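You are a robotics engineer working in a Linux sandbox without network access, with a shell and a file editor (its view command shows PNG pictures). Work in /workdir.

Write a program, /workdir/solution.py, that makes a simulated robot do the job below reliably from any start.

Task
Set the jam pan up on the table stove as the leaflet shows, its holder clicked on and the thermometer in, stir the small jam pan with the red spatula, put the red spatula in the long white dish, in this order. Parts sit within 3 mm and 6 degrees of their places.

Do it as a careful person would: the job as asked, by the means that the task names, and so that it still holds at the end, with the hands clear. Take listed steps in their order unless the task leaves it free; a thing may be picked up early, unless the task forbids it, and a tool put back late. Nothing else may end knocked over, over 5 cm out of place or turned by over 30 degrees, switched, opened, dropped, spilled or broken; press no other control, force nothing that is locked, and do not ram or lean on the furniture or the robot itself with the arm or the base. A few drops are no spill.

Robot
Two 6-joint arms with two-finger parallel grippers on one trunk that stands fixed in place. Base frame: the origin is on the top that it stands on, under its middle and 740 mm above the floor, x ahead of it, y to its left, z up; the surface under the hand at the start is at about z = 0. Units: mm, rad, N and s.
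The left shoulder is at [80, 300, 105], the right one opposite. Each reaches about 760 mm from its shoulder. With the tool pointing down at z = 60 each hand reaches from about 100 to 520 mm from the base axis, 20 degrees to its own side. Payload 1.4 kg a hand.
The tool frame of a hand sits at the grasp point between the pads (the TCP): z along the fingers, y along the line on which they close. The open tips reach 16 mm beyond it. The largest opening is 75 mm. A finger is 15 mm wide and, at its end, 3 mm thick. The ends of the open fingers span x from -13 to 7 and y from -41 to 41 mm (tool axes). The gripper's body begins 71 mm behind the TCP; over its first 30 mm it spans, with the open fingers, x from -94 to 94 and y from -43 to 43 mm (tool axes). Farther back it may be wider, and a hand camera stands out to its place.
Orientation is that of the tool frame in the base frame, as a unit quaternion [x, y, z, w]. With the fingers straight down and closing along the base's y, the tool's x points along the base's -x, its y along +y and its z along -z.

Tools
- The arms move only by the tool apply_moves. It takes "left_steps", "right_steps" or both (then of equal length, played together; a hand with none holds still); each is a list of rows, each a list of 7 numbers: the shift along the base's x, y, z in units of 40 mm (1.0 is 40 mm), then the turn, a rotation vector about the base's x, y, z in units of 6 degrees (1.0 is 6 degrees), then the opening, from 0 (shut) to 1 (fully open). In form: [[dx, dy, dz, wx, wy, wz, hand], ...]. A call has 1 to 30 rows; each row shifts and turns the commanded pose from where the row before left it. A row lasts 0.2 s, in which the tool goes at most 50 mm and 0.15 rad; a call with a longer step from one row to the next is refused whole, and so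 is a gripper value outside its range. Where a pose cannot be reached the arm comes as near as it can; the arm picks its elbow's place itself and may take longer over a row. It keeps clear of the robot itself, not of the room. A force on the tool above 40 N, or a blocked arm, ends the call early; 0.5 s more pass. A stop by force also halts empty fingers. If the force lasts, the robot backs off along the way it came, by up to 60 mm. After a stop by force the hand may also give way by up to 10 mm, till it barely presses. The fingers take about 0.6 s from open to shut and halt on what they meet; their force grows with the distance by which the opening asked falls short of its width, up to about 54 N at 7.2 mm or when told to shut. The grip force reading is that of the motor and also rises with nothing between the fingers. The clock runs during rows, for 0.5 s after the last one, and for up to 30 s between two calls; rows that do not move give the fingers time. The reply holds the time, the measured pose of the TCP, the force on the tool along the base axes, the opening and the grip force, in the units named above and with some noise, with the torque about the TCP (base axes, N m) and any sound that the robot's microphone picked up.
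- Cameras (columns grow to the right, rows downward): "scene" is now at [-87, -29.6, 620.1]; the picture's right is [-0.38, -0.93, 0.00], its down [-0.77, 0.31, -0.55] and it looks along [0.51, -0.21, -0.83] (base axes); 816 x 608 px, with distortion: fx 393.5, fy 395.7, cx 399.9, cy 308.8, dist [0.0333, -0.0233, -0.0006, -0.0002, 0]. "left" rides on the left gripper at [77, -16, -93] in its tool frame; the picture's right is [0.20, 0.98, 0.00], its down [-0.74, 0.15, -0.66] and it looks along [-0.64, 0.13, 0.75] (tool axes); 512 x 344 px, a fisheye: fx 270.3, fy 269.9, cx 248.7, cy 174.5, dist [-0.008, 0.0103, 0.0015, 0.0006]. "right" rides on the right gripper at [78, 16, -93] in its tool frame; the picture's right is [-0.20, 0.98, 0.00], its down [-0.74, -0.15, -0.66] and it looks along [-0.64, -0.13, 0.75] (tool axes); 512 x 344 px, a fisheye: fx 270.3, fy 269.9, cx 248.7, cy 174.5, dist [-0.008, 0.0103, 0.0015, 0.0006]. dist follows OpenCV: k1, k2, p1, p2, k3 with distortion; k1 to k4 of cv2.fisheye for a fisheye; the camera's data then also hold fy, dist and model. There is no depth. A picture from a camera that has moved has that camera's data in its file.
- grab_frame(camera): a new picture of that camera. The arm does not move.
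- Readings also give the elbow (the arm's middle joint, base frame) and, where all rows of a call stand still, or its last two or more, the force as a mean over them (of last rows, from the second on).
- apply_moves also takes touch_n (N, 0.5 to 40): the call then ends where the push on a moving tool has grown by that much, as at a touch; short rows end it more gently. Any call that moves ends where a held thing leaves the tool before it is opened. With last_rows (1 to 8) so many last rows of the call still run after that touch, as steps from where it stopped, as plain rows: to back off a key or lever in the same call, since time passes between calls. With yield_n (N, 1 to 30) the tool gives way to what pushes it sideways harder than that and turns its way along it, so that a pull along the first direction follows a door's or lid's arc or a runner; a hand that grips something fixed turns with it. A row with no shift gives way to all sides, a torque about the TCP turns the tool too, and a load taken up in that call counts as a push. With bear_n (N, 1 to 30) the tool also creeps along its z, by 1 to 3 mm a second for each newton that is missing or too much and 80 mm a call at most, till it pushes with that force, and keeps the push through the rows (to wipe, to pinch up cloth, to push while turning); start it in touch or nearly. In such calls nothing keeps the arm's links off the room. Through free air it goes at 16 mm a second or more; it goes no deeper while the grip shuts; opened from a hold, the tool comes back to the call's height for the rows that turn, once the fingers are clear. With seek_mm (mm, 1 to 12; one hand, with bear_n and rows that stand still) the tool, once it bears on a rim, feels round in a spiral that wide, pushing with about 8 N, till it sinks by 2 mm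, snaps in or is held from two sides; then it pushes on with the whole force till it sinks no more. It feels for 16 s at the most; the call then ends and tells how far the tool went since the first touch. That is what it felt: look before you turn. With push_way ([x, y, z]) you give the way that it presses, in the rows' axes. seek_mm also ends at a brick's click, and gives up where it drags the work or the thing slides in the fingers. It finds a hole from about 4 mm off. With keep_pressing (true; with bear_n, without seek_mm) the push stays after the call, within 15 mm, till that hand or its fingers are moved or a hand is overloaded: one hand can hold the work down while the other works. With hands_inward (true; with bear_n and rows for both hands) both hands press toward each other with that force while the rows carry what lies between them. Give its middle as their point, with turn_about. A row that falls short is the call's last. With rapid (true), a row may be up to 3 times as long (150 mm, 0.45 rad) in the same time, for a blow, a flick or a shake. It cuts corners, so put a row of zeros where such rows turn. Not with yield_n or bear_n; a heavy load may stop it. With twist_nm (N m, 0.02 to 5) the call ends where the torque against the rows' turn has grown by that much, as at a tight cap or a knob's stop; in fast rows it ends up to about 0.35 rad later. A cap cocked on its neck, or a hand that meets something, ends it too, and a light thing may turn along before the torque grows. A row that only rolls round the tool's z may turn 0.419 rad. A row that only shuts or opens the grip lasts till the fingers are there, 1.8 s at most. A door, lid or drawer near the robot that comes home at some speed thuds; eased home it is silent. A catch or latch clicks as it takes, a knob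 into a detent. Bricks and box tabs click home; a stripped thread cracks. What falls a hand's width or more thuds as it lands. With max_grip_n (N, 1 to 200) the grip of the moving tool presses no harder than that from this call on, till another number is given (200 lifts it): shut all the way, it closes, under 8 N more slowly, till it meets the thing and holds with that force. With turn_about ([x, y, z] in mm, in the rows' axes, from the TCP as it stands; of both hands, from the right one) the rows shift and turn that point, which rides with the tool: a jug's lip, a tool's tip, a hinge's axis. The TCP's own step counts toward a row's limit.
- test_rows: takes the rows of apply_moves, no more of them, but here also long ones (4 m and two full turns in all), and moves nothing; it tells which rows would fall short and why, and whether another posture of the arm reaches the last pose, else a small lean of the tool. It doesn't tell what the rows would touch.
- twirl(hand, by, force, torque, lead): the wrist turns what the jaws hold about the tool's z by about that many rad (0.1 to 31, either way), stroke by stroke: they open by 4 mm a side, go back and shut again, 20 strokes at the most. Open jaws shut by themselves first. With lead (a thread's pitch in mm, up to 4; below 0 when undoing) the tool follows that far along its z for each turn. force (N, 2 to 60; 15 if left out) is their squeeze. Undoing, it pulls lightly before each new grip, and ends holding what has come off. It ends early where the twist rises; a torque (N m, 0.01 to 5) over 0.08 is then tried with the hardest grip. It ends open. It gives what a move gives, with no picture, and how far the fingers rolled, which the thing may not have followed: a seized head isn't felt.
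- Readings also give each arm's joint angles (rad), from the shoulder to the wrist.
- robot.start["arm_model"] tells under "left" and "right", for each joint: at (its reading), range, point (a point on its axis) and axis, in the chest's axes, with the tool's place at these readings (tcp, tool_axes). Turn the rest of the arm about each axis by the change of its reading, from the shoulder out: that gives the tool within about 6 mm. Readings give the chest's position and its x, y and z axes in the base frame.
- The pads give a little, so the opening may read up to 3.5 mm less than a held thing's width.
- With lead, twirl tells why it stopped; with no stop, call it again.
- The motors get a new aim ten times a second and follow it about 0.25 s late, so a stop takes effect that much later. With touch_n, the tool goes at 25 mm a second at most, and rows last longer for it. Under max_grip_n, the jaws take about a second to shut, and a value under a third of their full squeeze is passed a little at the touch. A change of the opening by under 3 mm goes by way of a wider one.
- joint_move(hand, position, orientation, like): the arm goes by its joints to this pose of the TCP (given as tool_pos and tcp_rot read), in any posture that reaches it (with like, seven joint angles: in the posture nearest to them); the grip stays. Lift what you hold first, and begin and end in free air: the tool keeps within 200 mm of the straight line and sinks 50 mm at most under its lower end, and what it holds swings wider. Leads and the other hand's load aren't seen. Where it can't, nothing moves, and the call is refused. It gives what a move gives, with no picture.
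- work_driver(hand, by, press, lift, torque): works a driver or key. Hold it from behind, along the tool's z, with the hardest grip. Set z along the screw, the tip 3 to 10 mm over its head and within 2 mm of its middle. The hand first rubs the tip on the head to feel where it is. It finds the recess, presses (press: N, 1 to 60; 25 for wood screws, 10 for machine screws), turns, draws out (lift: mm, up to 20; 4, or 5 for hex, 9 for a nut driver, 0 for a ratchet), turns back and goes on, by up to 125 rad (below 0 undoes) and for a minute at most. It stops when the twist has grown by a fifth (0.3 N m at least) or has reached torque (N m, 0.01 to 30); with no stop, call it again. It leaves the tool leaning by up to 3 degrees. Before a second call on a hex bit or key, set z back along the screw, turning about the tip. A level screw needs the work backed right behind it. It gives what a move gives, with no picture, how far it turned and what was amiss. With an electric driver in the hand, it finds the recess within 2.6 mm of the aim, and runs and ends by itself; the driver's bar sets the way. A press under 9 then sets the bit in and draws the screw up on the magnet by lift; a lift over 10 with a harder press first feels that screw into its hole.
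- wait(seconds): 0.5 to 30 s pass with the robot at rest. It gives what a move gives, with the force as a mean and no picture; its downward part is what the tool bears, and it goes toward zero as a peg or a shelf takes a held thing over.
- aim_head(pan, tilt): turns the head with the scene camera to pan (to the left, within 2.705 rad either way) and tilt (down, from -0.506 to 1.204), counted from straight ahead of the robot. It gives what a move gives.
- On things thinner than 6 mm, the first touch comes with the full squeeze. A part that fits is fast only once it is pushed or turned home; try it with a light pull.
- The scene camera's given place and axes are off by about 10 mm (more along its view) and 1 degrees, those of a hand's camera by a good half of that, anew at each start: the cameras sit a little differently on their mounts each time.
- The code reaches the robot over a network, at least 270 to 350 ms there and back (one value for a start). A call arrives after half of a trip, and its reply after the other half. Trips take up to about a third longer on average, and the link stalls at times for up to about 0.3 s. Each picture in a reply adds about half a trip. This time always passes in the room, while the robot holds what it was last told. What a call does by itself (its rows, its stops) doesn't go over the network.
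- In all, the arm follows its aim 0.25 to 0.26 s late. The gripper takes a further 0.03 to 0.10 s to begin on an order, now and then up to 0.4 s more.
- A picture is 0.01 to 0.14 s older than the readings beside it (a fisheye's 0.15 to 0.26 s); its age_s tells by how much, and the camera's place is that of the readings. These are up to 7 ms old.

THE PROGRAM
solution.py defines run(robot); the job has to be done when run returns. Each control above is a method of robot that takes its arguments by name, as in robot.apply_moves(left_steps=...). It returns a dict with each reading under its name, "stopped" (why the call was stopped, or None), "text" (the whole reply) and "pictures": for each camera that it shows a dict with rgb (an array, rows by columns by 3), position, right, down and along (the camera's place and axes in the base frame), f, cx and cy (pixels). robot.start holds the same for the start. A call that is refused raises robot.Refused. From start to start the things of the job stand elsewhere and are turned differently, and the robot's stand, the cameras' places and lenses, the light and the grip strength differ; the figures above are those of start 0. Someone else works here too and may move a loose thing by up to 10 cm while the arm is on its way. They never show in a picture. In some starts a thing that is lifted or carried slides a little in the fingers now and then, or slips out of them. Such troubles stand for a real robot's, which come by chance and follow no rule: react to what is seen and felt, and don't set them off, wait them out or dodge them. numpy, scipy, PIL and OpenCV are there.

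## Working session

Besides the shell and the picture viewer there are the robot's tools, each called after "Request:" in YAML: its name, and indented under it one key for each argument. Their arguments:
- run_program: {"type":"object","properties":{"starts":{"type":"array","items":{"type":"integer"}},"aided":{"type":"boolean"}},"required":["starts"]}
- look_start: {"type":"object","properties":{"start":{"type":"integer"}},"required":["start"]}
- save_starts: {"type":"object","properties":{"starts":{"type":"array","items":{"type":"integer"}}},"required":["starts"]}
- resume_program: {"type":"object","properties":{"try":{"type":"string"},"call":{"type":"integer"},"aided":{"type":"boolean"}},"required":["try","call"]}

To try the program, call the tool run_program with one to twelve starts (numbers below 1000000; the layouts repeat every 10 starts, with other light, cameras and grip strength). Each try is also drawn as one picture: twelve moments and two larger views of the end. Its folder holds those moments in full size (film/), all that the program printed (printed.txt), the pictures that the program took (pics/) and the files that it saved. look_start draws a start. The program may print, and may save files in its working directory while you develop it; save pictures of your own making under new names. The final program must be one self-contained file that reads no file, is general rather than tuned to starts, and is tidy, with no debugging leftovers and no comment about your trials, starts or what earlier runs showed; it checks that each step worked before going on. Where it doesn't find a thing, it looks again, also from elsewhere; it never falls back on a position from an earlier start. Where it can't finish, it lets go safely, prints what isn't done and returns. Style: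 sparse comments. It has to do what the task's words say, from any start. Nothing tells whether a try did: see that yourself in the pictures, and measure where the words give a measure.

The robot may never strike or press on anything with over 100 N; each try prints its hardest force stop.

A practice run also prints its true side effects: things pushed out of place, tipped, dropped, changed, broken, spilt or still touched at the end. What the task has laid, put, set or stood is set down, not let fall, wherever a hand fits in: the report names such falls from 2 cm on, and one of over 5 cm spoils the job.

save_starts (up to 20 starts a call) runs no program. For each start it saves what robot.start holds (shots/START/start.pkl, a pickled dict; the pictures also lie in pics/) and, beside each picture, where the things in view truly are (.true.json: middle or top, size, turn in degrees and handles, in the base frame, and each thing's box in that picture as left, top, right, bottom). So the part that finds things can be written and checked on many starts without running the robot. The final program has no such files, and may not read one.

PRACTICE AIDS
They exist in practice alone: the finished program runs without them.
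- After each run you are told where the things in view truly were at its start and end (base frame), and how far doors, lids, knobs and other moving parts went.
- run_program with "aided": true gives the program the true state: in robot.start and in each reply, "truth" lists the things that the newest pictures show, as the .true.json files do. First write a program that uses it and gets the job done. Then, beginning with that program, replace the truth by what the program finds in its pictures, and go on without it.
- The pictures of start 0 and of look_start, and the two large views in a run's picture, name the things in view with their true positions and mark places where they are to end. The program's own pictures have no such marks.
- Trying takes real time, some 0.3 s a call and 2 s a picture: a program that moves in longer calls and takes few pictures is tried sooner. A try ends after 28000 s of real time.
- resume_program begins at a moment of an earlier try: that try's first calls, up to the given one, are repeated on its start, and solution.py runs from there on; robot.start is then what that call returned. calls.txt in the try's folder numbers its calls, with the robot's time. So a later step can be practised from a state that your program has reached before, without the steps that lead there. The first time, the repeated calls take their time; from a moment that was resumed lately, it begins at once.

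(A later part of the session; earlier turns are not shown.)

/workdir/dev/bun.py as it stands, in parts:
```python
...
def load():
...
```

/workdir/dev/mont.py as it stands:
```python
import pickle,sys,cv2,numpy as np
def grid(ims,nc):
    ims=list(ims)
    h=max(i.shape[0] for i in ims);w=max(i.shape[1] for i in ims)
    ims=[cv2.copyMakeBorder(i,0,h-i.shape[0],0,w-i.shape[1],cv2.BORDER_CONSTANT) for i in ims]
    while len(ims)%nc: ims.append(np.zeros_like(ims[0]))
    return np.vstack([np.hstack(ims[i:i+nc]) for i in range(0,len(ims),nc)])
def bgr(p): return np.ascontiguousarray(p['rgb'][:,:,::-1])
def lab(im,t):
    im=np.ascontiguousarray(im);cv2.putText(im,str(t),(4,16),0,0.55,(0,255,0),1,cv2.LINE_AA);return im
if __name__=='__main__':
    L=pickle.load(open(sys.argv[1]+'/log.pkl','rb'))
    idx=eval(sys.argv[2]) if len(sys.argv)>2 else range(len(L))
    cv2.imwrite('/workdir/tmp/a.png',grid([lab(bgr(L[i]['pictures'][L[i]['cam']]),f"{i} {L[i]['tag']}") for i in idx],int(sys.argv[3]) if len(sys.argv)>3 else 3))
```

View /workdir/tmp/a.png

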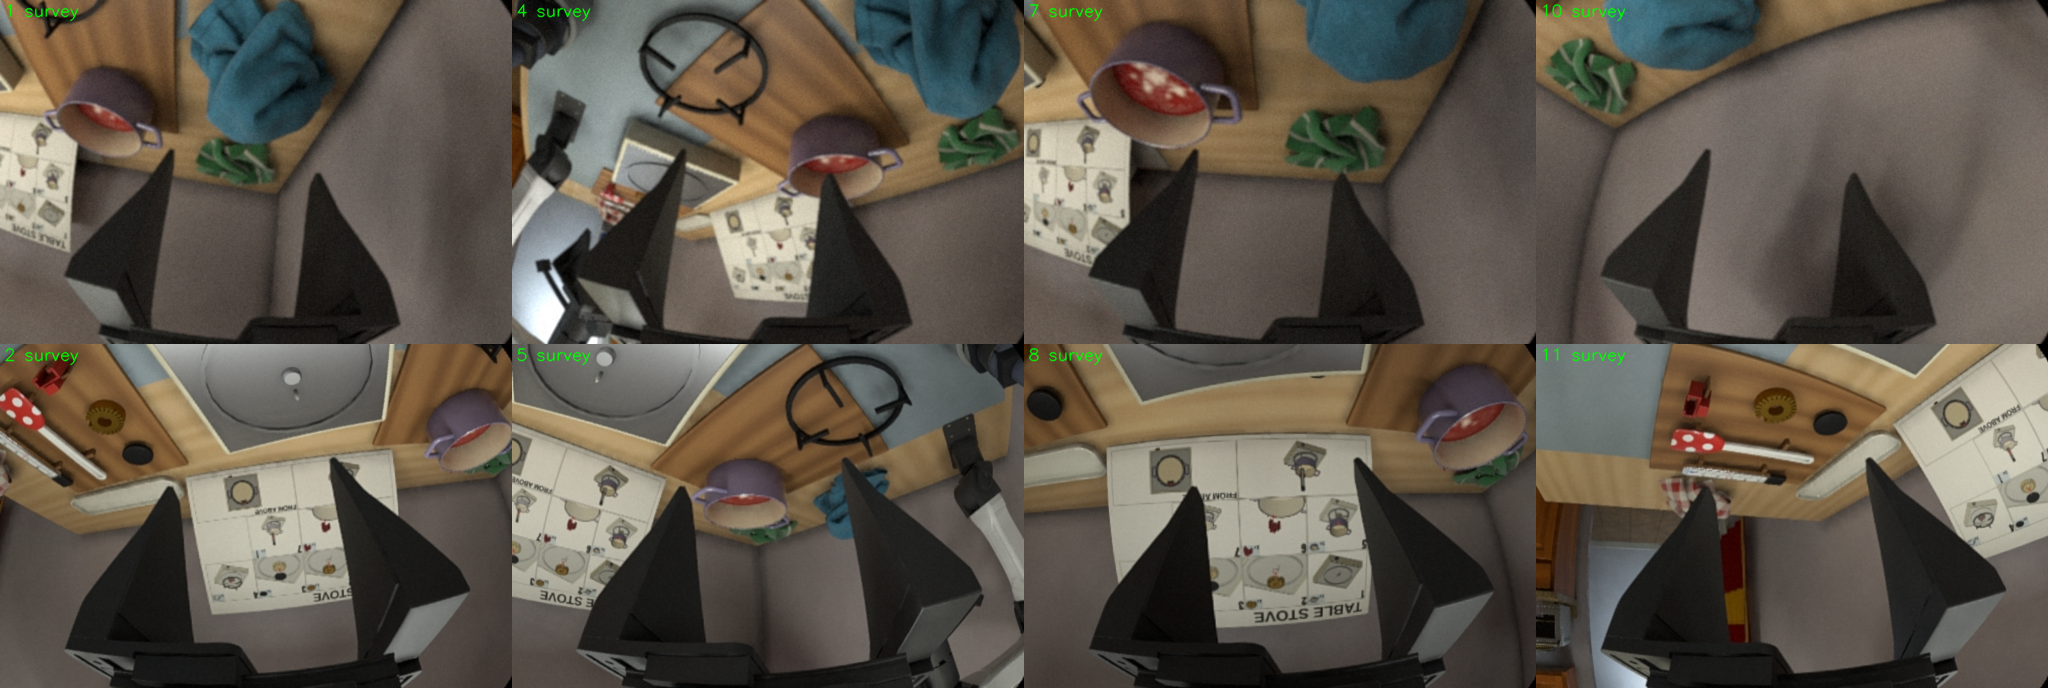

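```bash
cd /workdir/dev
cat ov.py; sed -n 1,200p err.py | head -30; python - <<'E'
import pickle
L=pickle.load(open('/workdir/runs/007_start4/log.pkl','rb'))
p=L[1]['pictures']['left'];print({k:v for k,v in p.items() if k!='rgb'}); print({k:v for k,v in L[1].items() if k not in('pictures','truth','cmd','text')})
L=pickle.load(open('/workdir/runs/005_start3/log.pkl','rb'))
print([(i,l['tag']) for i,l in enumerate(L)])
E
python mont.py ../runs/007_start4 "[0,3,6,9]" 2
```

```text
from bun import *
def closeups(V,O,M,name,P,rad,n,size=380,show=True,skip=0,px=9):
    c=[]
    for sh in V:
        X=xf(inv(sh.T)@O[sh.st][name],P);uv=sh.lens(X);r=rad*270/np.linalg.norm(X)
        if X[2]>0 and (uv>r*.6).all() and (uv<np.array([512,344])-r*.6).all() and gmask(sh,M)[int(uv[1]-r*.5):int(uv[1]+r*.5),int(uv[0]-r*.5):int(uv[0]+r*.5)].mean()<.1:
            c.append((-r,uv,sh,unit((inv(O[sh.st][name])@sh.T)[:3,3]-P)))
    c.sort(key=lambda a:a[0]);out=[];dirs=[]
    for r,uv,sh,d in c:
        if any(d@e>.95 for e in dirs): continue
        dirs.append(d)
        if len(dirs)<=skip: continue
        k=size/(-2*r);A=np.array([[-k,0,size/2+k*uv[0]],[0,-k,size/2+k*uv[1]]])
        im=cv2.warpAffine((255*(sh.rgb[:,:,::-1]/255.)**.7).astype(np.uint8),A,(size,size),flags=cv2.INTER_CUBIC)
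        if show:
            for u in get(sh,O,M,px/k)[0][name]['uv']: cv2.circle(im,tuple(((A[:,:2]@u+A[:,2])*16).astype(int)),10,(0,255,0),-1,cv2.LINE_AA,4)
        out.append(lab(im,f'{sh.id[0][2]}.{sh.st}.{sh.id[1]} x{k:.1f}'))
        if len(out)==n: break
    return out
if __name__=='__main__':
    V,O,O0=restore();M=models();out=[]
    for a in eval(sys.argv[1]): out+=closeups(V,O,M,*a)
    cv2.imwrite('/workdir/tmp/a.png',grid(out,4))
from bun import *
V,O,O0=restore()
D=[(sh.st,sh.h,sh.id,sh.read,sh.T@inv(MX[sh.st,sh.h]),sh.H,sh.med,MX[sh.st,sh.h],sh.force,sh.q) for sh in V]
pickle.dump(D,open('err.pkl','wb'))
for st in (1,3,15):
  for h in SIDE:
    d=[x for x in D if x[0]==st and x[1]==h]
    E=np.array([six(inv(x[3])@x[4]) for x in d]);W=np.array([np.r_[x[4][:3,3]-x[3][:3,3],np.degrees(rotvec(x[4][:3,:3]@x[3][:3,:3].T))] for x in d])
    print(st,h,len(d),'tool',E.mean(0),E.std(0),'world',W.mean(0),W.std(0))
    Q=[ik(h,x[3])[0] for x in d]
    def res(p): return np.array([six(inv(fk(h,q+np.radians(p[:6]))@delta(p[6:12]))@x[4]) for q,x in zip(Q,d)])
    r=least_squares(lambda p:np.r_[(res(p)/[1,1,1,.25,.25,.25]).ravel(),p[6:]/3],np.zeros(12),loss='soft_l1')
    print('   ',r.x,'res',1.48*np.median(np.abs(res(r.x)),0))
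{'position': array([134. , 281.3, 292.2]), 'right': array([-0.1813,  0.9788, -0.0953]), 'down': array([0.368 , 0.1574, 0.9164]), 'along': array([ 0.912 ,  0.1311, -0.3887]), 'f': 270.3, 'cx': 248.7, 'cy': 174.5, 'fy': 269.9, 'dist': array([-0.008 ,  0.0103,  0.0015,  0.0006]), 'model': 'fisheye', 'age_s': 0.162}
{'stopped': None, 'time': 5.8, 'left_tool_pos': [245.3, 297.5, 243.3], 'left_tcp_rot': [0.0, 0.973, -0.002, 0.23], 'left_force': [1.3, -1.4, 3.5], 'left_torque': [-0.04, -0.07, 0.02], 'left_opening': 74.9, 'left_finger_force': 0.0, 'left_joint angles': [0.01, -0.454, 0.0, 1.696, 1.433, 1.571, 0.01], 'left_elbow': [-36.1, 301.0, 341.9], 'right_tool_pos': [242.1, -300.0, 235.5], 'right_tcp_rot': [-0.002, 0.976, 0.004, 0.219], 'right_force': [-0.3, -2.0, -2.0], 'right_torque': [0.04, -0.03, 0.06], 'right_opening': 74.9, 'right_finger_force': 0.1, 'right_joint angles': [-0.007, -0.459, 0.0, 1.73, 1.429, 1.559, -0.009], 'right_elbow': [-37.2, -298.9, 341.7], "left joints allow a turn about the tool's z of": [2.269, -2.269], "right joints allow a turn about the tool's z of": [2.269, -2.269], 'chest position': [-0.1, -0.0, 105.1], 'chest axes': [[1.0, 0.0, 0.0], [0.0, 1.0, 0.0], [0.0, 0.0, 1.0]], 'head pan, tilt': [-0.283, 1.004], 'taken': '', 'tag': 'survey', 'cam': 'left'}
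[(0, ''), (1, 'finger'), (2, 'finger'), (3, 'finger'), (4, 'finger'), (5, 'finger'), (6, 'cal'), (7, 'cal'), (8, 'cal'), (9, 'cal'), (10, 'cal'), (11, 'cal'), (12, 'cal'), (13, 'cal'), (14, 'cal'), (15, 'cal'), (16, 'cal'), (17, 'cal'), (18, 'cal'), (19, 'cal'), (20, 'cal'), (21, 'cal'), (22, 'cal'), (23, 'cal'), (24, 'cal'), (25, 'cal'), (26, 'cal'), (27, 'cal'), (28, 'cal'), (29, 'cal'), (30, 'cal'), (31, 'cal'), (32, 'cal'), (33, 'cal'), (34, 'cal'), (35, 'cal'), (36, 'finger'), (37, 'finger'), (38, 'finger'), (39, 'finger'), (40, 'finger'), (41, 'cal'), (42, 'cal'), (43, 'cal'), (44, 'cal'), (45, 'cal'), (46, 'cal'), (47, 'cal'), (48, 'cal'), (49, 'cal'), (50, 'cal'), (51, 'cal'), (52, 'cal'), (53, 'cal'), (54, 'cal'), (55, 'cal'), (56, 'cal'), (57, 'cal'), (58, 'cal'), (59, 'cal'), (60, 'cal'), (61, 'cal'), (62, 'cal'), (63, 'cal'), (64, 'cal'), (65, 'cal'), (66, 'cal'), (67, 'cal'), (68, 'cal'), (69, 'cal'), (70, 'cal'), (71, '')]
```

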